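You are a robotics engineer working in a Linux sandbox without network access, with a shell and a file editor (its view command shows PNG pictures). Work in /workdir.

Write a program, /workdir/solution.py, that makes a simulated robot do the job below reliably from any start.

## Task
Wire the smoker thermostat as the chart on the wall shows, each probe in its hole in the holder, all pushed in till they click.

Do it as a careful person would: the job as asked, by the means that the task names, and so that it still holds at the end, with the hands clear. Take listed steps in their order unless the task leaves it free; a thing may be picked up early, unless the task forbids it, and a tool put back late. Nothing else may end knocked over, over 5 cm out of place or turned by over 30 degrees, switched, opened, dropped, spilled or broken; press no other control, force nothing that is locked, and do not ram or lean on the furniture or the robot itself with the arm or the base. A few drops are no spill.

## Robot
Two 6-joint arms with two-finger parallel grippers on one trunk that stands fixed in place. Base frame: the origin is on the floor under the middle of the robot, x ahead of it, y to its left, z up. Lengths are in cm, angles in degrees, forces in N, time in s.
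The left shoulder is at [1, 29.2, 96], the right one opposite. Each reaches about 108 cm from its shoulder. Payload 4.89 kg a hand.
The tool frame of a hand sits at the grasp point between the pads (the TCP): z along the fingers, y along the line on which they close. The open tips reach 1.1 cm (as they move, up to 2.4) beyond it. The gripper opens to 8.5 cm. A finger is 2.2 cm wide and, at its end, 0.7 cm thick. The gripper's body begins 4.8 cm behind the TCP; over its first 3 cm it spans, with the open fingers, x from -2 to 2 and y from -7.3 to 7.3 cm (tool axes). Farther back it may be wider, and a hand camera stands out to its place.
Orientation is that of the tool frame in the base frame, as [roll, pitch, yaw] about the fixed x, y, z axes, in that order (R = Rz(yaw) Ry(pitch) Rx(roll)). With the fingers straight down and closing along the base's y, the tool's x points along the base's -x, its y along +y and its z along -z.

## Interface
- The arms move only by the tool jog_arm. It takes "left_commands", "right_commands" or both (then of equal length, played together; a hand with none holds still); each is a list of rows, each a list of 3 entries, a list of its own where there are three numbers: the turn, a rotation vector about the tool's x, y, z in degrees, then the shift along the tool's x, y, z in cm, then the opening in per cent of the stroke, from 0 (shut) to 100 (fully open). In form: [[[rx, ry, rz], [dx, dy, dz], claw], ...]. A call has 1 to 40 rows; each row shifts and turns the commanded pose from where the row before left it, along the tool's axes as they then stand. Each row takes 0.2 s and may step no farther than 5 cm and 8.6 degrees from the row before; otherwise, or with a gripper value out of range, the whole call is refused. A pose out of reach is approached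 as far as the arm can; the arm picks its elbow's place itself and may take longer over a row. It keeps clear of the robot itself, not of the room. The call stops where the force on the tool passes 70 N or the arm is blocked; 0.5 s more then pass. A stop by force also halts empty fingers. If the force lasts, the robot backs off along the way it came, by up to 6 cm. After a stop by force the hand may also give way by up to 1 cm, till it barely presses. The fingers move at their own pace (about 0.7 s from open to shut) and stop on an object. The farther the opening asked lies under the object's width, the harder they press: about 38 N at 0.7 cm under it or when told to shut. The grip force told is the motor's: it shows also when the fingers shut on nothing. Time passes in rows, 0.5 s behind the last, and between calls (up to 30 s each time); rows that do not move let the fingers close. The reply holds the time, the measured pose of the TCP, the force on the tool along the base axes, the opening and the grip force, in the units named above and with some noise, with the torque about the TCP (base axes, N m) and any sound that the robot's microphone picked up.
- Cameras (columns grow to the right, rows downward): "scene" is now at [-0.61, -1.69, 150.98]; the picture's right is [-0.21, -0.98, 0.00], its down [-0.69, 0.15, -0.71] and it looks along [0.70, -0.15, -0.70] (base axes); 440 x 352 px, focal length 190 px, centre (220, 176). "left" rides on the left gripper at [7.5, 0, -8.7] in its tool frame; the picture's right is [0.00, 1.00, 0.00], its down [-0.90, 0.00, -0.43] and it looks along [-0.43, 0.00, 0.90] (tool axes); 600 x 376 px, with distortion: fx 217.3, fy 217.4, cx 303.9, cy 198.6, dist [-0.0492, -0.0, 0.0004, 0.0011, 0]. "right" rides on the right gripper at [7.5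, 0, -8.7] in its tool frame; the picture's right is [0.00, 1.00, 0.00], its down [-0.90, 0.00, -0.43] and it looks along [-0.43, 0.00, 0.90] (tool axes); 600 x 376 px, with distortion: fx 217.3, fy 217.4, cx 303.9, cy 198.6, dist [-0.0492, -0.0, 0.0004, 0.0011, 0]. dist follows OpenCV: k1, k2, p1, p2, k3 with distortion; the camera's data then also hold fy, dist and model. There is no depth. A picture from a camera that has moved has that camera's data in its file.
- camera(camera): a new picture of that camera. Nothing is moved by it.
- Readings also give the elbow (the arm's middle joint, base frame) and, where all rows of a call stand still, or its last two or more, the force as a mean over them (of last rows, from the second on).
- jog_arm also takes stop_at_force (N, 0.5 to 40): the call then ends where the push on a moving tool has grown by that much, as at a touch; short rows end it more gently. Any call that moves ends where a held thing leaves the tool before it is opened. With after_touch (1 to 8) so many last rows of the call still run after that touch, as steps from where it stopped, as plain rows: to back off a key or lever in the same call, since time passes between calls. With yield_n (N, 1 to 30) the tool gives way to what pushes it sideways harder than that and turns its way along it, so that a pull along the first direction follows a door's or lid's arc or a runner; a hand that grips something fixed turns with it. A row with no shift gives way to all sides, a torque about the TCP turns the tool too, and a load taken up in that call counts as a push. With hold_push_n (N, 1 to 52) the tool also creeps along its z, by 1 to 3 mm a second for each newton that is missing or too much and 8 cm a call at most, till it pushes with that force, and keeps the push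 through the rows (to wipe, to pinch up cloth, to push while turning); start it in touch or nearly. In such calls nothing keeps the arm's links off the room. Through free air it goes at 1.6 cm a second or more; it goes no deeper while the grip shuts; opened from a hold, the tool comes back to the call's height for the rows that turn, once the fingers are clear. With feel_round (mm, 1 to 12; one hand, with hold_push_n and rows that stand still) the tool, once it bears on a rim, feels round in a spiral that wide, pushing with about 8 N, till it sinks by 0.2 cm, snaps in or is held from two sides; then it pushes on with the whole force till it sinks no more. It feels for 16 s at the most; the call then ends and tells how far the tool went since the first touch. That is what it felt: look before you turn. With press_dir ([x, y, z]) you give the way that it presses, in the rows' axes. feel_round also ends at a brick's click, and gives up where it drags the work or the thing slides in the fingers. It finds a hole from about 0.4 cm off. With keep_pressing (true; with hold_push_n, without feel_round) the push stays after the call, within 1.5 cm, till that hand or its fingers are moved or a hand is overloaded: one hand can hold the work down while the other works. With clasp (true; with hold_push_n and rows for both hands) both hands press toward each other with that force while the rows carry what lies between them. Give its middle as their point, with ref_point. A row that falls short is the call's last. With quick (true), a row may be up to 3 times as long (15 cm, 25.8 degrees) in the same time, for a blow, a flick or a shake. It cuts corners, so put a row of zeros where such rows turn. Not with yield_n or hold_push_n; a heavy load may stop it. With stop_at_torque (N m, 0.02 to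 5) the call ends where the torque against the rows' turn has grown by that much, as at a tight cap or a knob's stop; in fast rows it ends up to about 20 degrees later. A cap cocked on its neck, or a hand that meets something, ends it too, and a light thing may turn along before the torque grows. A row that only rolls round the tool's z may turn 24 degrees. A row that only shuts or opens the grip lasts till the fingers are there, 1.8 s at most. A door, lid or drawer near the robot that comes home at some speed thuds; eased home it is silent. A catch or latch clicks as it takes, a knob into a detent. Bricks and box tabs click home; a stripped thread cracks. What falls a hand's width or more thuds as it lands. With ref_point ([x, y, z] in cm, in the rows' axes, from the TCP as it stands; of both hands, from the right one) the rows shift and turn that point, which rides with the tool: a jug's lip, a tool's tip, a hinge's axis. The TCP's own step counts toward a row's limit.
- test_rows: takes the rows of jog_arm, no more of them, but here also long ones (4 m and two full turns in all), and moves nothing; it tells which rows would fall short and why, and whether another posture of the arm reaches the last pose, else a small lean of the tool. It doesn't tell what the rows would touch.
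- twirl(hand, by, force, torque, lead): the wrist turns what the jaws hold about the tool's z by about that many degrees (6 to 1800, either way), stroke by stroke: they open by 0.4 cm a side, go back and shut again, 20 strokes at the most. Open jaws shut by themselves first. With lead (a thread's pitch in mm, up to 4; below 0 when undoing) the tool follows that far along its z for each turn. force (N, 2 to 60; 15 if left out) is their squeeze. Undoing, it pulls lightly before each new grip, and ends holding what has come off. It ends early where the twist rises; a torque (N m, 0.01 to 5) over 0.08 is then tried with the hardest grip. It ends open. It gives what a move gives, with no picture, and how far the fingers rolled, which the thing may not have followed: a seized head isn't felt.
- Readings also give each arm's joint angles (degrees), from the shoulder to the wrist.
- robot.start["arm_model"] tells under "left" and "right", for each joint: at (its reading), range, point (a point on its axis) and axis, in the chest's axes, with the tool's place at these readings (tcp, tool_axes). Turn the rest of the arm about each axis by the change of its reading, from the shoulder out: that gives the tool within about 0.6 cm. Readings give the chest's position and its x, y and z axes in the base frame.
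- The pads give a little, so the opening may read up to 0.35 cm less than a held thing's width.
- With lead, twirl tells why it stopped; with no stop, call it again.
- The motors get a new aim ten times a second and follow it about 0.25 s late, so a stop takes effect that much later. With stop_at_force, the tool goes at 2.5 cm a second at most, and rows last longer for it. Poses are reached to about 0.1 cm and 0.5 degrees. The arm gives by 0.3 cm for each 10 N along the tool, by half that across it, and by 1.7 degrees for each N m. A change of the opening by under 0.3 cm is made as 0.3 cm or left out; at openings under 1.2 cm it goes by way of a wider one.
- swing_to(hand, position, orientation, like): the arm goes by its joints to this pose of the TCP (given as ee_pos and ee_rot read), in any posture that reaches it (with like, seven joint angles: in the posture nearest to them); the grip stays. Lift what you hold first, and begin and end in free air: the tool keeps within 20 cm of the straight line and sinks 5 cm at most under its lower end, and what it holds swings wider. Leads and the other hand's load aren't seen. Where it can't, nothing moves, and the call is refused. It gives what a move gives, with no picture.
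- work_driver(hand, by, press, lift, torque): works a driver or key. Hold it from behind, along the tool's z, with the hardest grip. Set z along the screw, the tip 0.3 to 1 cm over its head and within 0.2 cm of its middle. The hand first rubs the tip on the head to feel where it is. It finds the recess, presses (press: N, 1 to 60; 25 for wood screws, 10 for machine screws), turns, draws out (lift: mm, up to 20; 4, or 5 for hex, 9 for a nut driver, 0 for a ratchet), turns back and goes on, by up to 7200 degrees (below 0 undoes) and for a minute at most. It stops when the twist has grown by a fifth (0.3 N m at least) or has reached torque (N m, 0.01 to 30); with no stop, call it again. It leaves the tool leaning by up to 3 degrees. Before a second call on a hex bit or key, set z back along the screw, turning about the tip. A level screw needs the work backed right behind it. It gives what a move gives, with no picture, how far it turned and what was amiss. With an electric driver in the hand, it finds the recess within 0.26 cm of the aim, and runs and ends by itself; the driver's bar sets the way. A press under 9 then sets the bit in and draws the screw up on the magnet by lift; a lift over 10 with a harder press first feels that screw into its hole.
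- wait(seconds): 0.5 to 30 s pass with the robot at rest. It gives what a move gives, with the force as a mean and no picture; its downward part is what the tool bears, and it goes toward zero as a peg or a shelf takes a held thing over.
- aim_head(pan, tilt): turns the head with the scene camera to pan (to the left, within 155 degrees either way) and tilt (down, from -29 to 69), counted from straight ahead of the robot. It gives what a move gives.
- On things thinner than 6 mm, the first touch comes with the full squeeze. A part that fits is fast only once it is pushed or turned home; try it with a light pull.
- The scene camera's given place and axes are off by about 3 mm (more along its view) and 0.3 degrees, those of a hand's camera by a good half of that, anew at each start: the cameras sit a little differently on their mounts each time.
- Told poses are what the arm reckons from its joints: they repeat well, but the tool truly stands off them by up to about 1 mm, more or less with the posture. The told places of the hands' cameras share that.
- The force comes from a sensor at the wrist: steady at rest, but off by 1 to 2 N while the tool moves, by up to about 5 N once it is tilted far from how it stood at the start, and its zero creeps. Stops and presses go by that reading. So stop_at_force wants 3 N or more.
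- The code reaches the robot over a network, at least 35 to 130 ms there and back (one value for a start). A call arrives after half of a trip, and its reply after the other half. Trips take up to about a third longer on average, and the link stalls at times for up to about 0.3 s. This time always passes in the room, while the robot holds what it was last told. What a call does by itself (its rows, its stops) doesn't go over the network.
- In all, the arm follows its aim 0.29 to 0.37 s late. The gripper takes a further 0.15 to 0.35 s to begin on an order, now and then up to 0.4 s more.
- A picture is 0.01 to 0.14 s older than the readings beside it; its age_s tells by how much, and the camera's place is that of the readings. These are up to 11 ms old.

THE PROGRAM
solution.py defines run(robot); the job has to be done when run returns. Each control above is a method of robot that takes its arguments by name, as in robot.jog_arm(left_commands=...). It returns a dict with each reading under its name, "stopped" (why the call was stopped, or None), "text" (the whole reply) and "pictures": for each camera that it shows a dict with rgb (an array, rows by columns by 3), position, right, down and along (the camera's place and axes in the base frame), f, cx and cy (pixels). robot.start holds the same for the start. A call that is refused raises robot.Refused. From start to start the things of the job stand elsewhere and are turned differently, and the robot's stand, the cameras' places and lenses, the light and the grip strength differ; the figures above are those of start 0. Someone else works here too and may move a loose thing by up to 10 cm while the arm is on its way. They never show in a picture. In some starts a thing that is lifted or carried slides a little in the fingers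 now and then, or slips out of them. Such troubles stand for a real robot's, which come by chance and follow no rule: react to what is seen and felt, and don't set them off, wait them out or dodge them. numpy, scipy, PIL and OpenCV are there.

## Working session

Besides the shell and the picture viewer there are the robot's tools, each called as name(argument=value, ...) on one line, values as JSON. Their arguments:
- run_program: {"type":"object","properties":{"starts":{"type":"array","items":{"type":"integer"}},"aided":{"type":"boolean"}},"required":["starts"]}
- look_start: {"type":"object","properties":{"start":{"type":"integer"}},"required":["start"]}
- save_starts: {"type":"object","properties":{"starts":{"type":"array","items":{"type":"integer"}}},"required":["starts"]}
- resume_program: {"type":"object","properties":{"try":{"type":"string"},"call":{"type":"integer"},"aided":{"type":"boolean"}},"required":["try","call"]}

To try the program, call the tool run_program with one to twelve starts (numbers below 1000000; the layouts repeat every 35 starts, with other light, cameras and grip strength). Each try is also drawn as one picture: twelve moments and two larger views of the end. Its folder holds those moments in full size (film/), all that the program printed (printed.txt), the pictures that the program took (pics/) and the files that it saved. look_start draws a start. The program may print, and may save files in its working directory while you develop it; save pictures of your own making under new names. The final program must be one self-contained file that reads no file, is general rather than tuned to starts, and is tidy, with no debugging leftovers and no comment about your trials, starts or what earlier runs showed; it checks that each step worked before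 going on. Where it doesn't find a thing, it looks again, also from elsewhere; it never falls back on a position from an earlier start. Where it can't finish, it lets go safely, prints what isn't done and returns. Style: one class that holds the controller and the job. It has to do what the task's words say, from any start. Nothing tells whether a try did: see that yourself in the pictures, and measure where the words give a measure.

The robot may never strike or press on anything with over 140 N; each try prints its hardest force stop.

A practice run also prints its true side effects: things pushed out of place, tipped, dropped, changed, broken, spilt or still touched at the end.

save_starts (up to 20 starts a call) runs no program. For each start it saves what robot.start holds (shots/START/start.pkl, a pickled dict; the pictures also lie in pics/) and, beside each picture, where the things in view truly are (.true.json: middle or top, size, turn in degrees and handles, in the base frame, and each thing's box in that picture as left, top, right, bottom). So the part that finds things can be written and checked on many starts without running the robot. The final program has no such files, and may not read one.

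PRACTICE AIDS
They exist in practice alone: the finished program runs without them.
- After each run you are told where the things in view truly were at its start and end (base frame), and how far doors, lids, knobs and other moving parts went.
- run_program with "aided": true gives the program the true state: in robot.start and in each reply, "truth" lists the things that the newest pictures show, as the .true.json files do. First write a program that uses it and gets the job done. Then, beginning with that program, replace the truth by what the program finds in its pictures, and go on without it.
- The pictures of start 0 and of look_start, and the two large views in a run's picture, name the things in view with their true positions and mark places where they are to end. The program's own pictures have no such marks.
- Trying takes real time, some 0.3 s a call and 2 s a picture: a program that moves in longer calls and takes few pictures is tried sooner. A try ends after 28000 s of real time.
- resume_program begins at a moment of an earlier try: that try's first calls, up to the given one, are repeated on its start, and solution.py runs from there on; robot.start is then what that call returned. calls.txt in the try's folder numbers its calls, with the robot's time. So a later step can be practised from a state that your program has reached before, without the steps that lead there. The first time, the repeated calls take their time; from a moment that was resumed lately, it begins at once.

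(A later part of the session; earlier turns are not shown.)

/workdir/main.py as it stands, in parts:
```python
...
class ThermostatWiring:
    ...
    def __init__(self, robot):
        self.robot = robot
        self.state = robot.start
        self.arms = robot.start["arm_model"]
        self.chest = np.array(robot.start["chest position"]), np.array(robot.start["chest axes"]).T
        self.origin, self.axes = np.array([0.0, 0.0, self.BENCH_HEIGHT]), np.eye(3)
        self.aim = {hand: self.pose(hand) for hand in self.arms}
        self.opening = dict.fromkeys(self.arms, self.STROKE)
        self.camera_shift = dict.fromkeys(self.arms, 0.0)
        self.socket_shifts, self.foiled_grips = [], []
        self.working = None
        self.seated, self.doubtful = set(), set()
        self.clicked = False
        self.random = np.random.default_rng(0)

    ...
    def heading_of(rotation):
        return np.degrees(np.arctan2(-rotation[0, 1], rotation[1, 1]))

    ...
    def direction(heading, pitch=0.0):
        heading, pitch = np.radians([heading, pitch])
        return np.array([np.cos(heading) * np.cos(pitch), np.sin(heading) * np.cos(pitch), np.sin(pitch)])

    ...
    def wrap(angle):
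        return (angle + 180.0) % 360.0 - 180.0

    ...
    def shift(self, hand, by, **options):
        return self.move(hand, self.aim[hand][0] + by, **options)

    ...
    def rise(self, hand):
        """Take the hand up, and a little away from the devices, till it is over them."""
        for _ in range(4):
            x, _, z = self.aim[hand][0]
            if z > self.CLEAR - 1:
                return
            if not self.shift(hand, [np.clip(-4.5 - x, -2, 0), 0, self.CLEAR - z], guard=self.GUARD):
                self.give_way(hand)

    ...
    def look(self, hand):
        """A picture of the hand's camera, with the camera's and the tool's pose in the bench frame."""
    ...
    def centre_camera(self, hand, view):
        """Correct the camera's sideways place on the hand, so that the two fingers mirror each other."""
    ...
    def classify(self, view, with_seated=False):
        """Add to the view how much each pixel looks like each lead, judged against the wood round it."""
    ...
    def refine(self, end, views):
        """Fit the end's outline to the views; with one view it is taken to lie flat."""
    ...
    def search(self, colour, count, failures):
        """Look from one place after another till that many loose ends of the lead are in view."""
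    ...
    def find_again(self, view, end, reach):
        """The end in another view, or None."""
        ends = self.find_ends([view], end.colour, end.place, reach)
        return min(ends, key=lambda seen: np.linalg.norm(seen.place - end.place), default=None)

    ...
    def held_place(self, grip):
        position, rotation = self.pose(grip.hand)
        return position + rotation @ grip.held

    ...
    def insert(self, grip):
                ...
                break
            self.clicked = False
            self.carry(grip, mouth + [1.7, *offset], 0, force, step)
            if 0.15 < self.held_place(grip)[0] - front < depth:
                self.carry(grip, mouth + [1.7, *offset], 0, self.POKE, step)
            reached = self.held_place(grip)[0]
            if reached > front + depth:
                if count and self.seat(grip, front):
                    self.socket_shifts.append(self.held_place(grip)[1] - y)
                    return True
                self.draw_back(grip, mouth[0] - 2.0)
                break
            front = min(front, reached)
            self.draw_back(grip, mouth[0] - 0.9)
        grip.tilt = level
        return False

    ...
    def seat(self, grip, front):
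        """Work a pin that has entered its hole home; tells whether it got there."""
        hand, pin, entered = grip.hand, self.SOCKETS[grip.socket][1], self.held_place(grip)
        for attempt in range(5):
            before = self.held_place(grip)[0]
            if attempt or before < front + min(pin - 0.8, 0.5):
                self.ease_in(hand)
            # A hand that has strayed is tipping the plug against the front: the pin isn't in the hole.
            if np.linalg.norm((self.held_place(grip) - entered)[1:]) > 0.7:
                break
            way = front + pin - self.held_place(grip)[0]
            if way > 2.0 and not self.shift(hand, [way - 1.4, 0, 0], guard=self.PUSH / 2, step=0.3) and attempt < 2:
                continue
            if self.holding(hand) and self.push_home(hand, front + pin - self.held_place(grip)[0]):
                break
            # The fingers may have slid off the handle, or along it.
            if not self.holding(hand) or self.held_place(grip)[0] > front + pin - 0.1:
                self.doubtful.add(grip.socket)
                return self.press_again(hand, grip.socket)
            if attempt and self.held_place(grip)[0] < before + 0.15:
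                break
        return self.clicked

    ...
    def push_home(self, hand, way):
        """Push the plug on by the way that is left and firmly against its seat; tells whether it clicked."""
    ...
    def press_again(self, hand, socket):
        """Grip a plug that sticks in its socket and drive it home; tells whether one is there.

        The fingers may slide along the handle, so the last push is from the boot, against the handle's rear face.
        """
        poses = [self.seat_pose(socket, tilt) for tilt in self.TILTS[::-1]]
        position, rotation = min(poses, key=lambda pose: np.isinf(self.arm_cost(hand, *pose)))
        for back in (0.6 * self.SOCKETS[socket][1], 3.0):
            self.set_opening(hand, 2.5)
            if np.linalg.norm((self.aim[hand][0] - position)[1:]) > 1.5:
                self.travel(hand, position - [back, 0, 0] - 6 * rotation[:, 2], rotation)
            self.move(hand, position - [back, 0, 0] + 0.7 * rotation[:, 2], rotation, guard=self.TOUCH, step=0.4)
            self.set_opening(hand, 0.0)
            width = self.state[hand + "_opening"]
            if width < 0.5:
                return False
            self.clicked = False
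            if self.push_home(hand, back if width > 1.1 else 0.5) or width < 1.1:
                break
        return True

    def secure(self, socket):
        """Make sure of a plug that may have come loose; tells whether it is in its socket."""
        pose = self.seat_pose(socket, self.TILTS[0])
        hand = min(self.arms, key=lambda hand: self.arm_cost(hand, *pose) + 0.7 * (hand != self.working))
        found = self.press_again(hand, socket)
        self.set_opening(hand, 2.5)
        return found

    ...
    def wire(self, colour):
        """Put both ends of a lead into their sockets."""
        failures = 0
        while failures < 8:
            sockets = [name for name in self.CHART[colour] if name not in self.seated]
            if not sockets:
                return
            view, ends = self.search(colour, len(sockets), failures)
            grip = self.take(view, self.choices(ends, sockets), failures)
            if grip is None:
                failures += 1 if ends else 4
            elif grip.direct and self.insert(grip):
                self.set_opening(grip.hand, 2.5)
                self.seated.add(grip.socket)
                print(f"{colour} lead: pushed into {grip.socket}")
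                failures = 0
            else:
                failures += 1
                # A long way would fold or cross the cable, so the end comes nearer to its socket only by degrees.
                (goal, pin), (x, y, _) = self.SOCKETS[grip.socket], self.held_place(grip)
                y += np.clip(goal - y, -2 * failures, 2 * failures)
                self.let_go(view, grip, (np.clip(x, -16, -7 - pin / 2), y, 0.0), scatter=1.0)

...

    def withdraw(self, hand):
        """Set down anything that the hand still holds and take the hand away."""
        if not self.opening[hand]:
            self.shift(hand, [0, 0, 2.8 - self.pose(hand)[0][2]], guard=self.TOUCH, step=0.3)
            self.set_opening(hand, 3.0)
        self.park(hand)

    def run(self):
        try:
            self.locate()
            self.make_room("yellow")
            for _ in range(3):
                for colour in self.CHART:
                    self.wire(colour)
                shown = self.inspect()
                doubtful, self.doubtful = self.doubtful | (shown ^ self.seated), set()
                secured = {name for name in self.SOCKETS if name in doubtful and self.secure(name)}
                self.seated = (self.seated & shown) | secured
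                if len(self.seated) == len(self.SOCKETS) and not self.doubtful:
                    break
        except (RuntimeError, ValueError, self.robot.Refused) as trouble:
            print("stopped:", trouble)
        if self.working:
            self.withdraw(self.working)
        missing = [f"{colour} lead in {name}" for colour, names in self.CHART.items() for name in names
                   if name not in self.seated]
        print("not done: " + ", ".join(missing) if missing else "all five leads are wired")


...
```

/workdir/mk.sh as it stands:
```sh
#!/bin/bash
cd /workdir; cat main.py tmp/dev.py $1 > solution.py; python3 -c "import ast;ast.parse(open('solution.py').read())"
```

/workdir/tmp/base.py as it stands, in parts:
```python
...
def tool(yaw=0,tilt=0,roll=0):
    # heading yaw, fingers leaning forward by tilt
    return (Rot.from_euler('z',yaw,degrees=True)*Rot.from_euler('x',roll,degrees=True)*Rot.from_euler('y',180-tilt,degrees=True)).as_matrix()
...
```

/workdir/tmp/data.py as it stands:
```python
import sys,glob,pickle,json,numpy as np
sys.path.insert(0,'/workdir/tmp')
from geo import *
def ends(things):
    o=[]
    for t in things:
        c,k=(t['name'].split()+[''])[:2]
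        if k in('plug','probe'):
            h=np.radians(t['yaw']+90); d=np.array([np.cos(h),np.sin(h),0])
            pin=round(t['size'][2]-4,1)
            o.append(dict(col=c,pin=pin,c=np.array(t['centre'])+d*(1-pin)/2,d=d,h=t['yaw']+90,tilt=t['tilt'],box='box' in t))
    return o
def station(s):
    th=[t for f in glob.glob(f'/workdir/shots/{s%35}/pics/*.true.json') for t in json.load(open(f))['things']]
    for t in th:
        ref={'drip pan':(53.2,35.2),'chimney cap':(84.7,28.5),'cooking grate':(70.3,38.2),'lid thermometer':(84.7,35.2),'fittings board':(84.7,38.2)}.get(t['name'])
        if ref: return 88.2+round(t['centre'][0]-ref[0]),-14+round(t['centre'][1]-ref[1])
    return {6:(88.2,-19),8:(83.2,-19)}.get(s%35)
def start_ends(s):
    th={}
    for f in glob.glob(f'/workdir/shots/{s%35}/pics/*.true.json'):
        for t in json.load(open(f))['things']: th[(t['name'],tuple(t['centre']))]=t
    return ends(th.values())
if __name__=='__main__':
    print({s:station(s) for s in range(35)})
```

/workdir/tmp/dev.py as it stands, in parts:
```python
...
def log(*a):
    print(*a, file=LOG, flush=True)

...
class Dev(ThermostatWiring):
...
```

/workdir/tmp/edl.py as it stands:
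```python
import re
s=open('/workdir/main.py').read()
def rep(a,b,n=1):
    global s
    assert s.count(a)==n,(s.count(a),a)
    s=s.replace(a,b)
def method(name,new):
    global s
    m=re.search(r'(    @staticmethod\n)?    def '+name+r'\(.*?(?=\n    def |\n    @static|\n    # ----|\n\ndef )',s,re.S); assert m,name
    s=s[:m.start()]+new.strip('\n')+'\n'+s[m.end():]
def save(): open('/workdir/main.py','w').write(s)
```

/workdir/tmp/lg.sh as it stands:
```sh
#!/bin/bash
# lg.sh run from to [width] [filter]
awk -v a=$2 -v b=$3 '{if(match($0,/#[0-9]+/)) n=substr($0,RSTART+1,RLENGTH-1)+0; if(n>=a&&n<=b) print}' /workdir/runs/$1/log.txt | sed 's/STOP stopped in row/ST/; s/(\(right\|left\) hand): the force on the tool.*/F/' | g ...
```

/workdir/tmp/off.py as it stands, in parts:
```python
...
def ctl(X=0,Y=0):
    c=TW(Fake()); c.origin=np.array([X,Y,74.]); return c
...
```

```bash
cd /workdir/tmp; cat > e13.py <<'EOF'
from edl import *
rep('''        self.seated, self.doubtful = set(), set()
''','''        # Sockets with a plug in them; of these, the ones that may have come loose and the ones yet to click.
        self.seated, self.doubtful, self.silent = set(), set(), set()
''')
rep('''                self.doubtful.add(grip.socket)
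                return self.press_again''','''                (self.doubtful if self.clicked else self.silent).add(grip.socket)
                return self.press_again''')
rep('''            if self.push_home(hand, back if width > 1.1 else 0.5) or width < 1.1:
                break
''','''            if self.push_home(hand, back if width > 1.1 else 0.5):
                self.silent.discard(socket)
            if self.clicked or width < 1.1:
                break
''')
rep('''            for _ in range(3):
                for colour in self.CHART:''','''            for _ in range(4):
                for colour in self.CHART:''')
rep('''self.doubtful | (shown ^ self.seated), set()''','''self.doubtful | self.silent | (shown ^ self.seated), set()''')
rep('''                if len(self.seated) == len(self.SOCKETS) and not self.doubtful:''','''                self.silent &= self.seated
                if len(self.seated - self.silent) == len(self.SOCKETS) and not self.doubtful:''')
rep('''                   if name not in self.seated]
        print(''','''                   if name not in self.seated - self.silent]
        print(''')
save()
EOF
python3 e13.py; cd ..; diff tmp/main_v12.py main.py; sed -n '/def seat(/,/def secure/p' main.py
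```

```text
78c78,79
<         self.seated, self.doubtful = set(), set()
---
>         # Sockets with a plug in them; of these, the ones that may have come loose and the ones yet to click.
>         self.seated, self.doubtful, self.silent = set(), set(), set()
957c958
<                 self.doubtful.add(grip.socket)
---
>                 (self.doubtful if self.clicked else self.silent).add(grip.socket)
999c1000,1002
<             if self.push_home(hand, back if width > 1.1 else 0.5) or width < 1.1:
---
>             if self.push_home(hand, back if width > 1.1 else 0.5):
>                 self.silent.discard(socket)
>             if self.clicked or width < 1.1:
1086c1089
<             for _ in range(3):
---
>             for _ in range(4):
1090c1093
<                 doubtful, self.doubtful = self.doubtful | (shown ^ self.seated), set()
---
>                 doubtful, self.doubtful = self.doubtful | self.silent | (shown ^ self.seated), set()
1093c1096,1097
<                 if len(self.seated) == len(self.SOCKETS) and not self.doubtful:
---
>                 self.silent &= self.seated
>                 if len(self.seated - self.silent) == len(self.SOCKETS) and not self.doubtful:
1100c1104
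<                    if name not in self.seated]
---
>                    if name not in self.seated - self.silent]
    def seat(self, grip, front):
        """Work a pin that has entered its hole home; tells whether it got there."""
        hand, pin, entered = grip.hand, self.SOCKETS[grip.socket][1], self.held_place(grip)
        for attempt in range(5):
            before = self.held_place(grip)[0]
            if attempt or before < front + min(pin - 0.8, 0.5):
                self.ease_in(hand)
            # A hand that has strayed is tipping the plug against the front: the pin isn't in the hole.
            if np.linalg.norm((self.held_place(grip) - entered)[1:]) > 0.7:
                break
            way = front + pin - self.held_place(grip)[0]
            if way > 2.0 and not self.shift(hand, [way - 1.4, 0, 0], guard=self.PUSH / 2, step=0.3) and attempt < 2:
                continue
            if self.holding(hand) and self.push_home(hand, front + pin - self.held_place(grip)[0]):
                break
            # The fingers may have slid off the handle, or along it.
            if not self.holding(hand) or self.held_place(grip)[0] > front + pin - 0.1:
                (self.doubtful if self.clicked else self.silent).add(grip.socket)
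                return self.press_again(hand, grip.socket)
            if attempt and self.held_place(grip)[0] < before + 0.15:
                break
        return self.clicked

    def ease_in(self, hand):
        """Free a pin that binds in its hole: the wrist circles and gives way under a light push."""
        inward = self.pose(hand)[1][0].tolist()
        self.jog(hand, [(np.zeros(3), np.zeros(3))] * 2, hold_push_n=self.POKE, feel_round=3, press_dir=inward)
        self.aim[hand] = self.pose(hand)

    def push_force(self, hand):
        return -(np.array(self.state[hand + "_contact_force"]) @ self.axes)[0]

    def push_home(self, hand, way):
        """Push the plug on by the way that is left and firmly against its seat; tells whether it clicked."""
        self.shift(hand, [way + 1.2, 0, 0], guard=self.PUSH, step=0.15)
        for _ in range(2):
            if not (self.clicked or self.state["stopped"]) and self.push_force(hand) < self.PUSH - 2:
                self.shift(hand, [0.3, 0, 0], step=0.15)
        if self.push_force(hand) > 6:
            self.shift(hand, [-0.03 * (self.push_force(hand) - 4), 0, 0])
        return self.clicked

    def press_again(self, hand, socket):
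        """Grip a plug that sticks in its socket and drive it home; tells whether one is there.

        The fingers may slide along the handle, so the last push is from the boot, against the handle's rear face.
        """
        poses = [self.seat_pose(socket, tilt) for tilt in self.TILTS[::-1]]
        position, rotation = min(poses, key=lambda pose: np.isinf(self.arm_cost(hand, *pose)))
        for back in (0.6 * self.SOCKETS[socket][1], 3.0):
            self.set_opening(hand, 2.5)
            if np.linalg.norm((self.aim[hand][0] - position)[1:]) > 1.5:
                self.travel(hand, position - [back, 0, 0] - 6 * rotation[:, 2], rotation)
            self.move(hand, position - [back, 0, 0] + 0.7 * rotation[:, 2], rotation, guard=self.TOUCH, step=0.4)
            self.set_opening(hand, 0.0)
            width = self.state[hand + "_opening"]
            if width < 0.5:
                return False
            self.clicked = False
            if self.push_home(hand, back if width > 1.1 else 0.5):
                self.silent.discard(socket)
            if self.clicked or width < 1.1:
                break
        return True

    def secure(self, socket):
```

```bash
cd /workdir/tmp; cp main_v12.py ../main.py; cat > e13.py <<'EOF'
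from edl import *
rep('''        self.clicked = False
        self.random''','''        self.clicked, self.latched = False, dict.fromkeys(self.SOCKETS, False)
        self.random''')
rep('''                self.doubtful.add(grip.socket)
                return self.press_again''','''                return self.press_again''')
rep('''                    self.socket_shifts.append(self.held_place(grip)[1] - y)
''','''                    self.latched[grip.socket] = self.clicked
                    self.socket_shifts.append(self.held_place(grip)[1] - y)
''')
rep('''            self.clicked = False
            if self.push_home(hand, back if''','''            if self.push_home(hand, back if''')
rep('''        """Make sure of a plug that may have come loose; tells whether it is in its socket."""''',
'''        """Make sure of a plug that may have come loose or is yet to click; tells whether it is in its socket."""''')
rep('''        found = self.press_again(hand, socket)
''','''        self.clicked = False
        found = self.press_again(hand, socket)
        self.latched[socket] |= self.clicked
''')
rep('''    def withdraw(self, hand):''','''    def finished(self):
        """The sockets whose plugs are in and have been heard to click."""
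        return {name for name in self.seated if self.latched[name]}

    def withdraw(self, hand):''')
rep('''            for _ in range(3):
                for colour in self.CHART:''','''            for _ in range(4):
                for colour in self.CHART:''')
rep('''self.doubtful | (shown ^ self.seated), set()''','''self.doubtful | (shown ^ self.seated) | (self.seated - self.finished()), set()''')
rep('''                if len(self.seated) == len(self.SOCKETS) and not self.doubtful:''','''                if len(self.finished()) == len(self.SOCKETS) and not self.doubtful:''')
rep('''                   if name not in self.seated]
        print(''','''                   if name not in self.finished()]
        print(''')
save()
EOF
python3 e13.py; cd ..; diff tmp/main_v12.py main.py; awk 'length>122' main.py | wc -l; awk '{ if (length>m) m=length } END {print m}' main.py; python3 -m pyflakes main.py 2>&1 | head
```

```text
79c79
<         self.clicked = False
---
>         self.clicked, self.latched = False, dict.fromkeys(self.SOCKETS, False)
927a928
>                     self.latched[grip.socket] = self.clicked
957d957
<                 self.doubtful.add(grip.socket)
998d997
<             self.clicked = False
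1004c1003
<         """Make sure of a plug that may have come loose; tells whether it is in its socket."""
---
>         """Make sure of a plug that may have come loose or is yet to click; tells whether it is in its socket."""
1006a1006
>         self.clicked = False
1007a1008
>         self.latched[socket] |= self.clicked
1074a1076,1079
>     def finished(self):
>         """The sockets whose plugs are in and have been heard to click."""
>         return {name for name in self.seated if self.latched[name]}
> 
1086c1091
<             for _ in range(3):
---
>             for _ in range(4):
1090c1095
<                 doubtful, self.doubtful = self.doubtful | (shown ^ self.seated), set()
---
>                 doubtful, self.doubtful = self.doubtful | (shown ^ self.seated) | (self.seated - self.finished()), set()
1093c1098
<                 if len(self.seated) == len(self.SOCKETS) and not self.doubtful:
---
>                 if len(self.finished()) == len(self.SOCKETS) and not self.doubtful:
1100c1105
<                    if name not in self.seated]
---
>                    if name not in self.finished()]
7
125
python3.13: No module named pyflakes
```

```bash
cd /workdir; cp main.py tmp/main_v13.py; cat > tmp/stress3.py <<'EOF'


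_seat, _press = Dev.seat, Dev.press_again
def seat(s, grip, front):
    if grip.socket == "HOLDER B" and not getattr(s, "did", 0):
        s.did = 1
        s.shift(grip.hand, [front + 4.0 - s.held_place(grip)[0], 0, 0], guard=15.0, step=0.3)
        log("STRESS left short", grip.socket)
        return True
    return _seat(s, grip, front)
def press_again(s, hand, socket):
    if socket == "HOLDER B" and s.did == 1:
        s.did = 2
        log("STRESS skipped press")
        return True
    return _press(s, hand, socket)
Dev.seat, Dev.press_again = seat, press_again
EOF
./mk.sh tmp/stress3.py
```

```text
(no output)
```

run_program(starts=[945,621,928,441])

```text
start 945: the program ran to its end; ended at 947 s after 384 calls; force stops 0; side effects: none; picture: runs/038_start945/film.png
truly, at the start (base frame, cm): black lead middle [62.2, 12.0, 74.2]; black plug middle [72.0, 12.5, 74.7], turned -102.0 degrees; black plug middle [70.9, 7.4, 74.7], turned -102.0 degrees; white lead middle [72.6, -1.6, 74.3]; white plug middle [79.8, 5.2, 74.7], turned -62.0 degrees; white plug middle [82.2, 0.6, 74.7], turned -62.0 degrees; red lead middle [67.2, -15.0, 74.3]; red plug middle [74.7, -7.9, 74.7], turned -60.0 degrees; red probe middle [77.5, -12.3, 74.7], turned -60.0 degrees; blue lead middle [70.3, -20.1, 74.4]; blue plug middle [80.0, -23.5, 74.7], turned -123.0 degrees; blue probe middle [77.5, -28.0, 74.7], turned -123.0 degrees; yellow lead middle [82.1, -45.2, 74.3]; yellow plug middle [91.4, -40.7, 74.7], turned -78.0 degrees; yellow probe middle [92.8, -45.7, 74.7], turned -78.0 degrees
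truly, at the end (base frame, cm): black lead middle [78.0, 2.7, 76.8]; black plug middle [86.5, 12.0, 79.0], turned -91.0 degrees; white lead middle [77.4, -4.2, 76.2]; white plug middle [86.4, 1.8, 78.9], turned -90.0 degrees; red lead middle [79.4, -23.9, 76.1]; red probe middle [88.5, -32.2, 79.0], turned -90.0 degrees; blue lead middle [78.7, -27.3, 76.4]; blue probe middle [88.5, -36.4, 79.0], turned -90.0 degrees; yellow lead middle [77.7, -25.5, 76.8]; yellow probe middle [88.5, -28.0, 79.0], turned -90.0 degrees; drip pan middle [53.2, 35.2, 76.1], turned 0.0 degrees; cooking grate middle [70.3, 38.2, 75.9], turned -90.0 degrees; heat baffle middle [57.3, 55.2, 77.2], turned 0.0 degrees; peppered brisket piece middle [50.1, 55.5, 76.0], turned 0.0 degrees
blue lead: pushed into HOLDER C
blue lead: pushed into FLAT
red lead: pushed into HOLDER B
red lead: pushed into PIT
yellow lead: pushed into POINT
yellow lead: pushed into HOLDER A
white lead: pushed into FAN
white lead: pushed into BLOWER
black lead: pushed into POWER
black lead: pushed into BATTERY
all five leads are wired
calls 384 pics 62 clock 946.8

start 621: the program ran to its end; ended at 958 s after 403 calls; force stops 0; side effects: none; picture: runs/038_start621/film.png
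truly, at the start (base frame, cm): black lead middle [65.7, 11.4, 74.3]; black plug middle [75.6, 11.5, 74.7], turned -105.0 degrees; black plug middle [74.3, 6.5, 74.7], turned -105.0 degrees; white lead middle [71.0, 0.9, 74.4]; white plug middle [81.3, 2.9, 74.7], turned -94.0 degrees; white plug middle [79.6, -1.8, 74.7], turned -88.0 degrees; red lead middle [71.4, -7.8, 74.4]; red plug middle [81.5, -10.1, 74.7], turned -112.0 degrees; red probe middle [79.5, -14.6, 74.7], turned -118.0 degrees; blue lead middle [72.4, -23.4, 74.3]; blue plug middle [82.7, -23.1, 74.7], turned -102.0 degrees; blue probe middle [82.0, -28.3, 74.7], turned -102.0 degrees; yellow lead middle [65.9, -38.7, 74.3]; yellow plug middle [75.3, -34.3, 74.7], turned -78.0 degrees; yellow probe middle [76.6, -39.3, 74.7], turned -78.0 degrees; drip pan middle [53.2, 35.2, 76.1], turned 0.0 degrees
truly, at the end (base frame, cm): black lead middle [77.9, 2.9, 76.9]; black plug middle [86.5, 12.0, 79.0], turned -90.0 degrees; white lead middle [77.5, -4.3, 76.5]; white plug middle [86.5, 1.8, 79.0], turned -90.0 degrees; red lead middle [78.9, -23.2, 76.1]; red probe middle [88.5, -32.2, 79.0], turned -90.0 degrees; blue lead middle [78.8, -27.3, 76.4]; blue probe middle [88.5, -36.4, 79.0], turned -90.0 degrees; yellow lead middle [77.7, -25.2, 76.8]; yellow probe middle [88.5, -28.0, 79.0], turned -90.0 degrees; drip pan middle [53.2, 35.2, 76.1], turned 0.0 degrees; cooking grate middle [70.3, 38.2, 75.9], turned -90.0 degrees; heat baffle middle [57.3, 55.2, 77.2], turned 0.0 degrees; peppered brisket piece middle [50.1, 55.5, 76.0], turned 0.0 degrees
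blue lead: pushed into FLAT
blue lead: pushed into HOLDER C
red lead: pushed into HOLDER B
red lead: pushed into PIT
yellow lead: pushed into POINT
yellow lead: pushed into HOLDER A
white lead: pushed into BLOWER
white lead: pushed into FAN
black lead: pushed into BATTERY
black lead: pushed into POWER
all five leads are wired
calls 403 pics 77 clock 958.5

start 928: the program ran to its end; ended at 869 s after 370 calls; force stops 0; side effects: none; picture: runs/038_start928/film.png
truly, at the start (base frame, cm): black lead middle [67.2, 11.1, 74.3]; black plug middle [77.0, 11.9, 74.7], turned -101.0 degrees; black plug middle [76.1, 6.8, 74.7], turned -101.0 degrees; white lead middle [65.8, -3.6, 74.3]; white plug middle [74.9, -0.4, 74.7], turned -85.0 degrees; white plug middle [75.6, -5.4, 74.7], turned -88.0 degrees; red lead middle [60.6, -9.6, 74.4]; red plug middle [70.9, -10.2, 74.7], turned -107.0 degrees; red probe middle [69.8, -15.5, 74.7], turned -108.0 degrees; blue lead middle [61.4, -24.9, 74.4]; blue plug middle [70.7, -20.5, 74.7], turned -78.0 degrees; blue probe middle [72.1, -25.6, 74.7], turned -80.0 degrees; yellow lead middle [57.3, -33.2, 74.3]; yellow plug middle [67.2, -31.3, 74.8], turned -98.0 degrees; yellow probe middle [67.7, -36.8, 74.7], turned -92.0 degrees; drip pan middle [48.2, 35.2, 76.1], turned 0.0 degrees
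truly, at the end (base frame, cm): black lead middle [72.9, 2.7, 76.9]; black plug middle [81.5, 12.0, 79.0], turned -90.0 degrees; black plug middle [81.5, -6.4, 79.0], turned -90.0 degrees; white lead middle [72.4, -4.1, 76.5]; white plug middle [81.5, 1.8, 79.0], turned -90.0 degrees; white plug middle [81.5, -10.2, 79.0], turned -90.0 degrees; red lead middle [73.8, -22.8, 76.4]; red plug middle [81.7, -14.0, 79.0], turned -90.0 degrees; red probe middle [83.5, -32.2, 79.0], turned -90.0 degrees; blue lead middle [74.0, -27.0, 76.6]; blue plug middle [81.7, -17.8, 79.0], turned -90.0 degrees; blue probe middle [83.5, -36.4, 79.0], turned -90.0 degrees; yellow lead middle [75.2, -24.7, 77.2]; yellow plug middle [81.7, -21.6, 79.0], turned 88.0 degrees; yellow probe middle [83.5, -28.0, 79.0], turned -90.0 degrees; drip pan middle [48.2, 35.2, 76.1], turned 0.0 degrees
blue lead: pushed into HOLDER C
blue lead: pushed into FLAT
red lead: pushed into HOLDER B
red lead: pushed into PIT
yellow lead: pushed into POINT
yellow lead: pushed into HOLDER A
white lead: pushed into BLOWER
white lead: pushed into FAN
black lead: pushed into POWER
black lead: pushed into BATTERY
all five leads are wired
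calls 370 pics 67 clock 868.7

start 441: the program ran to its end; ended at 988 s after 413 calls; force stops 0; side effects: none; picture: runs/038_start441/film.png
truly, at the start (base frame, cm): black lead middle [68.2, 12.7, 74.4]; black plug middle [76.8, 17.6, 74.7], turned -75.0 degrees; black plug middle [77.9, 12.5, 74.7], turned -78.0 degrees; white lead middle [67.0, 3.4, 74.3]; white plug middle [76.6, 1.2, 74.7], turned -119.0 degrees; white plug middle [74.2, -3.4, 74.7], turned -118.0 degrees; red lead middle [71.1, -8.6, 74.3]; red probe middle [80.5, -13.7, 74.7], turned -104.0 degrees; blue lead middle [66.3, -20.2, 74.3]; blue plug middle [76.2, -23.0, 74.7], turned -120.0 degrees; blue probe middle [73.9, -27.7, 74.7], turned -120.0 degrees; yellow lead middle [80.5, -40.4, 74.3]; yellow plug middle [90.8, -40.5, 74.7], turned -104.0 degrees; yellow probe middle [89.9, -45.5, 74.7], turned -104.0 degrees; drip pan middle [53.2, 35.2, 76.1], turned 0.0 degrees
truly, at the end (base frame, cm): black lead middle [78.0, 2.8, 76.8]; black plug middle [86.5, 12.0, 79.0], turned -90.0 degrees; white lead middle [77.5, -4.2, 76.5]; white plug middle [86.5, 1.8, 79.0], turned -90.0 degrees; red lead middle [78.6, -23.1, 76.7]; red probe middle [88.5, -32.2, 79.0], turned -90.0 degrees; blue lead middle [78.9, -27.0, 76.2]; blue probe middle [88.5, -36.4, 79.0], turned -89.0 degrees; yellow lead middle [77.6, -25.0, 77.0]; yellow probe middle [88.5, -28.0, 79.0], turned -90.0 degrees; drip pan middle [53.2, 35.2, 76.1], turned 0.0 degrees; cooking grate middle [70.3, 38.2, 75.9], turned -90.0 degrees; heat baffle middle [57.3, 55.2, 77.2], turned 0.0 degrees; peppered brisket piece middle [50.1, 55.5, 76.0], turned 0.0 degrees
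blue lead: pushed into FLAT
blue lead: pushed into HOLDER C
red lead: pushed into PIT
red lead: pushed into HOLDER B
yellow lead: pushed into POINT
yellow lead: pushed into HOLDER A
white lead: pushed into FAN
white lead: pushed into BLOWER
black lead: pushed into POWER
black lead: pushed into BATTERY
all five leads are wired
calls 413 pics 66 clock 988.1
```

```bash
cd /workdir; python3 tmp/sum.py 038; for d in runs/038_*; do echo -n "$(grep -c 'snap$' $d/log.txt) "; done; echo; grep -h "STRESS\|secure\|snap$" runs/038_start945/log.txt | cut -c1-90; grep -n "BLOWER" runs/038_start945/log.txt | cut -c1-200
```

```text
038_start441 | room | blu FLA(h-29) C(h-62) | red B(h-15)x11FAIL#115 put#115 PIT(h41 s-15) snag#161 B(h-26 e3.0)x0FAIL#161 put#161 snag#162 B(h-56 c)x3 | yel drag#207 POI(h3) feel#258 A(h-62) | whi FAN(h-29) BLO(h41) | bla POW(h12) BAT(h74) | insp P P P P | insp P == ['all five leads are wired', 'calls 413 pics 66 clock 988.1']
038_start621 | room put#32 put#50 | blu FLA(h-11) C(h-25) | red B(h-30) drag#138 PIT(h51 e2.5) | yel POI(h-8) A(h-63) | whi BLO(h61) APP#251 APP#259 drag#272 put#293 FAN(h-22 e4.5)x3 | bla BAT(h-14) POW(h-48) | insp P | insp P == ['all five leads are wired', 'calls 403 pics 77 clock 958.5']
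038_start928 | room put#32 put#51 | blu C(h65) FLA(h67) | red B(h-20)x3 PIT(h73) | yel put#174 POI(h3) put#220 A(h-24)x3 | whi BLO(h6) FAN(h-15) | bla POW(h-10) BAT(h45) | insp P | insp P == ['all five leads are wired', 'calls 370 pics 67 clock 868.7']
038_start945 | room | blu C(h-35) FLA(h12) | red B(h83) PIT(h92) | yel drag#131 POI(h9 e2.5 c) feel#192 feel#194 A(h-60)x3 | whi feel#224 feel#226 again#229 FAN(h27) feel#266 BLO(h48)x3FAIL#269 put#269 feel#298 BLO(h22) | bla POW(h-13) BAT(h75) | insp P P | insp P == ['all five leads are wired', 'calls 384 pics 62 clock 946.8']
10 10 10 10 
   . #45 t100 r n18 g30.0 p[ -2.02 -22.37   6.93] h-0 F[-3.3  2.7  1.8] op1.41 STOP stoppe
   . #68 t150 r n12 g30.0 p[-2.36 -3.74  6.97] h0 F[-2.   0.1 -0.8] op1.41 STOP stopped in
STRESS left short HOLDER B
   . #114 t262 r n12 g30.0 p[-2.26  0.05  7.02] h0 F[-3.1  1.   0.3] op1.41 STOP stopped i
   . #162 t368 r n12 g30.0 p[-2.38 -7.56  7.  ] h0 F[-2.1  0.1  0.1] op1.41 STOP stopped i
   . #197 t456 r n19 g30.0 p[ -2.29 -13.94   7.22] h0 F[-28.6  -0.8   6.2] op1.41  snap
   . #300 t730 r n11 g30.0 p[-1.73 15.78  6.68] h0 F[-32.9  -3.6   1.9] op1.34  snap
   . #326 t798 r n12 g30.0 p[-2.41  7.64  7.03] h0 F[-1.6 -0.4 -0.5] op1.34 STOP stopped i
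   . #350 t855 l n13 g30.0 p[-2.51 26.04  6.94] h-0 F[-1.4 -3.3  0.9] op1.41 STOP stopped 
> secure #360 FAN
   . #366 t899 r n13 g30.0 p[-2.02  3.89  6.5 ] h-0 F[-4.  -1.4  1.5] op1.34 STOP stopped 
< secure #367 True
> secure #367 HOLDER B
STRESS skipped press
< secure #367 True
> secure #375 HOLDER B
   . #381 t937 r n29 g30.0 p[ -3.74 -18.17   6.41] h0 F[ 0.7 -0.1 -0.1] op1.34 STOP stoppe
< secure #382 True
393:< plan #241 grip[right white->BLOWER at [-8.23 18.63  0.68] h48 skew0 t15 en0.0 cov? flip0 behind0.0 op3.0 direct1 cost0.8]
397:< plan #243 grip[right white->BLOWER at [-8.5  18.49  0.68] h48 skew0 t15 en0.0 cov? flip0 behind0.0 op3.0 direct1 cost0.5]
403:< plan #247 grip[right white->BLOWER at [-8.53 18.52  1.3 ] h48 skew0 t15 en0.0 cov? flip0 behind0.0 op3.0 direct1 cost0.6]
407:< approach #250 grip[right white->BLOWER at [-8.53 18.52  1.3 ] h48 skew0 t15 en0.0 covFalse flip0 behind0.0 op3.0 direct1 cost0.6]
414:> insert #255 grip[right white->BLOWER at [-8.53 18.52  1.3 ] h48 skew0 t15 en0.0 covFalse flip0 behind0.0 op3.0 direct1 cost0.6]
425:> seat #265 grip[right white->BLOWER at [-8.53 18.52  1.3 ] h-0 skew-48 t17 en0.0 covFalse flip0 behind0.0 op3.0 direct1 cost0.6] -3.1785395216463046
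436:> put_down #269 view grip[right white->BLOWER at [-8.53 18.52  1.3 ] h-0 skew-48 t15 en0.0 covFalse flip0 behind0.0 op3.0 direct1 cost0.6] (-7.5, 15.8, 0.0) 1.0
449:< plan #277 grip[right white->BLOWER at [-6.94 12.62  0.68] h22 skew0 t15 en0.0 cov? flip0 behind0.0 op3.0 direct1 cost0.8]
453:< plan #279 grip[right white->BLOWER at [-7.17 12.51  0.68] h22 skew0 t15 en0.0 cov? flip0 behind0.0 op3.0 direct1 cost0.5]
458:< plan #282 grip[right white->BLOWER at [-7.22 12.62  1.07] h22 skew0 t15 en0.0 cov? flip0 behind0.0 op3.0 direct1 cost0.5]
462:< approach #285 grip[right white->BLOWER at [-7.22 12.62  1.07] h22 skew0 t15 en0.0 covFalse flip0 behind0.0 op3.0 direct1 cost0.5]
469:> insert #290 grip[right white->BLOWER at [-7.22 12.62  1.07] h22 skew0 t15 en0.0 covFalse flip0 behind0.0 op3.0 direct1 cost0.5]
477:> seat #297 grip[right white->BLOWER at [-7.22 12.62  1.07] h0 skew-22 t15 en0.0 covFalse flip0 behind0.0 op3.0 direct1 cost0.5] -3.134886096153636
580:< inspect #360 {'FLAT', 'POINT', 'BATTERY', 'POWER', 'HOLDER A', 'BLOWER', 'HOLDER C', 'FAN', 'HOLDER B', 'PIT'}
615:< inspect #375 {'FLAT', 'POINT', 'BATTERY', 'POWER', 'HOLDER A', 'BLOWER', 'HOLDER C', 'FAN', 'HOLDER B', 'PIT'}
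```

```bash
cd /workdir; tmp/lg.sh 038_start945 240 256 210 '^   \.'; tmp/lg.sh 038_start945 276 291 210 '^   \.'; for r in 028 036 037 038; do grep -H "^> insert" runs/${r}_*/log.txt | grep -v " 0\.68\]" | sed 's/runs\///; s/\/log.txt:> insert//' | cut -c1-110; done
```

```text
  look v040 #241 right [-12.17   9.77  21.05]
  found end[white [-8.07 18.82  0.68] h48 p0 m0.92 pin0.02] 
< search #241 (view, (end[white [-8.07 18.82  0.68] h48 p0 m0.92 pin0.02]))
< plan #241 grip[right white->BLOWER at [-8.23 18.63  0.68] h48 skew0 t15 en0.0 cov? flip0 behind0.0 op3.0 direct1 cost0.8]
  look v041 #243 right [-8.3  10.41 19.98]
  found end[white [-8.33 18.68  0.68] h48 p0 m0.74 pin0.01] 
< plan #243 grip[right white->BLOWER at [-8.5  18.49  0.68] h48 skew0 t15 en0.0 cov? flip0 behind0.0 op3.0 direct1 cost0.5]
  look v042 #247 right [-8.92 18.05  9.79]
  found end[white [-8.04 19.09  0.68] h48 p0 m0.82 pin0.02] 
< plan #247 grip[right white->BLOWER at [-8.53 18.52  1.3 ] h48 skew0 t15 en0.0 cov? flip0 behind0.0 op3.0 direct1 cost0.6]
< approach #250 grip[right white->BLOWER at [-8.53 18.52  1.3 ] h48 skew0 t15 en0.0 covFalse flip0 behind0.0 op3.0 direct1 cost0.6]
  look v043 #255 right [-8.7  18.34  2.88]
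< pick #255 True
> insert #255 grip[right white->BLOWER at [-8.53 18.52  1.3 ] h48 skew0 t15 en0.0 covFalse flip0 behind0.0 op3.0 direct1 cost0.6]
  look v044 #277 right [-12.15   9.81  21.02]
  found end[white [-6.71 12.72  0.68] h22 p0 m0.89 pin0.01] 
< search #277 (view, (end[white [-6.71 12.72  0.68] h22 p0 m0.89 pin0.01]))
< plan #277 grip[right white->BLOWER at [-6.94 12.62  0.68] h22 skew0 t15 en0.0 cov? flip0 behind0.0 op3.0 direct1 cost0.8]
  look v045 #279 right [-6.99  4.38 19.94]
  found end[white [-6.93 12.61  0.68] h22 p0 m0.70 pin0.01] 
< plan #279 grip[right white->BLOWER at [-7.17 12.51  0.68] h22 skew0 t15 en0.0 cov? flip0 behind0.0 op3.0 direct1 cost0.5]
  look v046 #282 right [-7.68 12.27  9.72]
  found end[white [-6.67 12.89  0.68] h23 p0 m0.80 pin0.01] 
< plan #282 grip[right white->BLOWER at [-7.22 12.62  1.07] h22 skew0 t15 en0.0 cov? flip0 behind0.0 op3.0 direct1 cost0.5]
< approach #285 grip[right white->BLOWER at [-7.22 12.62  1.07] h22 skew0 t15 en0.0 covFalse flip0 behind0.0 op3.0 direct1 cost0.5]
  look v047 #290 right [-7.39 12.56  2.65]
< pick #290 True
> insert #290 grip[right white->BLOWER at [-7.22 12.62  1.07] h22 skew0 t15 en0.0 covFalse flip0 behind0.0 op3.0 direct1 cost0.5]
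028_start116 #214 grip[right yellow->HOLDER A at [ -5.97 -28.54   1.29] h-65 skew0 t15 en0.0 covFalse flip0 be
028_start224 #216 grip[right white->FAN at [-8.83 12.99  0.92] h27 skew0 t15 en0.0 covFalse flip0 behind0.0 op
036_start621 #359 grip[right white->FAN at [-9.62 -3.74  1.15] h-65 skew0 t15 en4.5 covTrue flip0 behind0.0 op
036_start928 #220 grip[right yellow->POINT at [-15.61  -4.2    1.16] h-7 skew0 t15 en0.0 covFalse flip0 behind
036_start928 #255 grip[right yellow->POINT at [ -7.96 -10.26   1.33] h-11 skew15 t15 en0.0 covFalse flip0 behi
036_start928 #307 grip[right yellow->POINT at [-9.37  3.12  0.96] h-2 skew0 t15 en3.0 covFalse flip0 behind0.0
037_start1053 #213 grip[right white->FAN at [-9.78 10.73  0.93] h12 skew0 t15 en0.0 covFalse flip0 behind0.0 o
037_start1348 #192 grip[right yellow->POINT at [ -6.85 -14.03   1.2 ] h2 skew-15 t15 en0.0 covFalse flip0 behi
037_start945 #86 grip[right red->HOLDER B at [-11.26  -3.7    0.98] h76 skew0 t15 en0.0 covFalse flip0 behind0
037_start945 #193 grip[right yellow->HOLDER A at [ -7.16 -28.65   1.19] h-62 skew0 t8 en0.0 covFalse flip0 beh
037_start945 #228 grip[right white->FAN at [-6.46 14.4   1.14] h27 skew0 t15 en0.0 covFalse flip0 behind0.0 op
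037_start945 #265 grip[right white->BLOWER at [-8.55 18.55  1.22] h47 skew0 t15 en0.0 covFalse flip0 behind0.0
037_start981 #182 grip[right white->FAN at [-9.47  8.85  0.88] h90 skew0 t15 en0.0 covFalse flip0 behind0.0 op
037_start981 #210 grip[right white->BLOWER at [-12.43  12.83   0.87] h79 skew0 t15 en0.0 covFalse flip0 behind
038_start928 #197 grip[right yellow->POINT at [ -7.18 -14.66   1.31] h3 skew0 t15 en0.0 covFalse flip0 behind0
038_start945 #180 grip[right yellow->HOLDER A at [ -6.49 -28.61   1.25] h-60 skew0 t8 en0.0 covFalse flip0 beh
038_start945 #216 grip[right white->FAN at [-6.46 14.41  1.11] h27 skew0 t15 en0.0 covFalse flip0 behind0.0 op
038_start945 #255 grip[right white->BLOWER at [-8.53 18.52  1.3 ] h48 skew0 t15 en0.0 covFalse flip0 behind0.0
038_start945 #290 grip[right white->BLOWER at [-7.22 12.62  1.07] h22 skew0 t15 en0.0 covFalse flip0 behind0.0
```

```bash
cd /workdir; ls runs | sed 's/_.*//' | uniq -c | tr '\n' ' '; cat tmp/off.py; for r in 022 024 025 026 027; do echo $r $(ls runs/${r}_*/v0*.pkl 2>/dev/null | wc -l); done; nproc; df -h . | tail -1; tmp/lg.sh $(ls runs | grep 027 | head -1) 55 75 220 '^   \.'
```

```text
      1 002       1 004       1 005       1 006       1 007       8 008       1 009       1 010       1 011       6 012      10 013       1 014      12 015       1 016       1 017       1 018       1 019       1 020      12 021      12 022       1 023      12 024       3 025       2 026      12 027      12 028       1 029       1 030       1 031       1 032       1 033       1 034       1 035      12 036      12 037       4 038 # offline helpers: build views from saved replies
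import sys; sys.path[:0]=['/workdir','/workdir/tmp']
from data import *
import importlib, main
from main import ThermostatWiring as TW
from scipy.spatial.transform import Rotation
np.set_printoptions(precision=2,suppress=True,linewidth=200)
class Fake:
    Refused=ValueError
    def __init__(s): s.start=pickle.load(open('/workdir/shots/0/start.pkl','rb'))
    def camera(s,camera): return {'pictures':{camera:s.pic}}
def ctl(X=0,Y=0):
    c=TW(Fake()); c.origin=np.array([X,Y,74.]); return c
def view(c,p,hand='left',opening=8.5):
    # tool pose from the camera pose
    Rc=np.array([p['right'],p['down'],p['along']]).T
    Rt=np.array([[0,1,0],[-0.9026,0,-0.4305],[-0.4305,0,0.9026]]).T
    R=Rc@Rt.T; P=p['position']-R@[7.47,0,-8.65]
    c.state=dict(c.state); c.state[hand+'_ee_pos']=P; c.state[hand+'_ee_rot']=Rotation.from_matrix(R).as_euler('xyz',degrees=True); c.state[hand+'_opening']=opening
    c.robot.pic=p; v=c.look(hand); v.rgb=p['rgb']; return v
def pk(f):
    r=pickle.load(open(f,'rb')); return list(r['pictures'].values())[0]
def loadv(d,i):
    r=pickle.load(open(f'/workdir/runs/{d}/v{i:03d}.pkl','rb')); c=ctl(); c.origin,c.axes,c.seated=r['origin'],r['axes'],r['seated']; c.state={**c.state,**r['state']}; c.robot.pic=r['pic']
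    v=c.look(r['hand']); v.rgb=r['pic']['rgb']; v.truth=r['truth']; return c,v
022 871
024 866
025 300
026 125
027 973
2
/dev/vda        252G   11G   71G  13% /
  look v014 #56 right [-4.58 -3.82  8.32]
  inhand FLAT off [0.16 0.01 0.04] h 0.0 tilt 90
> seat #60 grip[right blue->FLAT at [-5.15 -4.69  0.68] h0 skew8 t15 en0.0 covFalse flip0 behind0.0 op3.0 direct1 cost0.0] -3.18340270868647
< push_home #61 True
< seat #61 True
< insert #61 True
> search #62 blue 1 0
  look v015 #65 right [-12.13 -13.08  20.97]
  found end[blue [-12.47 -13.47   0.68] h-47 p0 m0.92 pin0.12] true pin5.0 err[-0.17  0.03 -0.02] dh-2 tilt90
< search #65 (view, (end[blue [-12.47 -13.47   0.68] h-47 p0 m0.92 pin0.12]))
< plan #65 grip[right blue->HOLDER C at [-12.64 -13.29   0.68] h-47 skew0 t15 en0.0 cov? flip0 behind0.0 op3.0 direct1 cost0.9]
  look v016 #67 right [ -4.51 -13.31  19.97]
  found end[blue [-12.37 -13.46   0.68] h-48 p0 m0.89 pin0.09] true pin5.0 err[-0.08  0.04 -0.02] dh-3 tilt90
< plan #67 grip[right blue->HOLDER C at [-12.54 -13.27   0.68] h-48 skew0 t15 en0.0 cov? flip0 behind0.0 op3.0 direct1 cost0.0]
  look v017 #71 right [-12.88 -12.87   9.68]
  found end[blue [-12.38 -13.44   0.68] h-48 p0 m0.91 pin0.27] true pin5.0 err[-0.08  0.06 -0.02] dh-3 tilt90
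< approach #71 grip[right blue->HOLDER C at [-12.54 -13.27   0.68] h-48 skew0 t15 en0.0 covFalse flip0 behind0.0 op3.0 direct1 cost0.0]
```

```bash
cd /workdir/tmp; cat > raisedset.py <<'EOF'
from off import *
import re,glob,os,sys
from types import SimpleNamespace as NS
from multiprocessing import Pool
def load(c,d,i):
    r=pickle.load(open(f'{d}/v{i:03d}.pkl','rb')); c.origin,c.axes,c.seated=r['origin'],r['axes'],r['seated']; c.state={**c.state,**r['state']}; c.robot.pic=r['pic']
    v=c.look(r['hand']); v.truth=r['truth']; v.hand=r['hand']; return v
def one(d):
    c=ctl(); L=[l for l in open(d+'/log.txt').read().split('\n') if not l.startswith('   .')]; out=[]
    k=[i for i,l in enumerate(L) if l.startswith('< locate')]
    if not k: return out
    for l in L[:k[0]]:
        m=re.match(r'  look v(\d+) #\d+ (\w+) \[(.*)\]',l)
        if m and float(m[3].split()[2])<12: c.centre_camera(m[2],load(c,d,int(m[1])))
    last=None; looks=[]
    for i,l in enumerate(L):
        m=re.match(r'  look v(\d+)',l)
        if m: looks.append((int(m[1]),i))
        if l.startswith('< approach') and 'behind0.0' in l and len(looks)>2:
            (a,ia),(b,ib)=looks[-2:]
            if not L[ia+1].startswith('  found end'): continue
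            col=re.search(r'grip\[\w+ (\w+)->',l)[1]; P=np.array(re.search(r' at \[(.*?)\]',l)[1].split(),float); P[2]=0.68
            va,vb=c.classify(load(c,d,a)),c.classify(load(c,d,b))
            e=c.find_again(va,NS(colour=col,place=P),2.0); s=e and c.find_again(vb,e,4.0)
            if not s: continue
            r=c.refine(e,[va,vb]); tz=tt=np.nan
            T=vb.truth
            if isinstance(T,dict): T=T.get('things',[])
            T=[t for t in T or [] if t['name'] in (col+' plug',col+' probe')]
            if T:
                t=min(T,key=lambda t:np.linalg.norm((np.array(t['centre'])-c.origin)@c.axes-P)); tz,tt=t['centre'][2]-74,t['tilt']
            dv=s.place-e.place; h=c.direction(c.heading_of(vb.tool[1]))
            out.append(dict(run=os.path.basename(d),a=a,b=b,col=col,z=r.place[2],pitch=r.pitch,m=r.match,along=dv@h,gap=np.linalg.norm(dv),dh=c.wrap(s.heading-e.heading),tz=tz,tt=tt,
                 turn=c.wrap(c.heading_of(vb.tool[1])-c.heading_of(va.tool[1])),same=va.hand==vb.hand,hand=vb.hand,ma=e.match,mb=s.match))
    return out
if __name__=='__main__':
    D=sorted(sum([glob.glob(f'/workdir/runs/{a}_*') for a in sys.argv[2:]],[]))
    with Pool(2) as p: R=sum(p.map(one,D),[])
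    pickle.dump(R,open(sys.argv[1],'wb')); print(len(R))
EOF
export OMP_NUM_THREADS=1 OPENBLAS_NUM_THREADS=1; time timeout 570 python3 raisedset.py r1.pkl 024 025 027
```

```text
373
real	2m48.443s
user	4m54.339s
sys	0m5.306s
```

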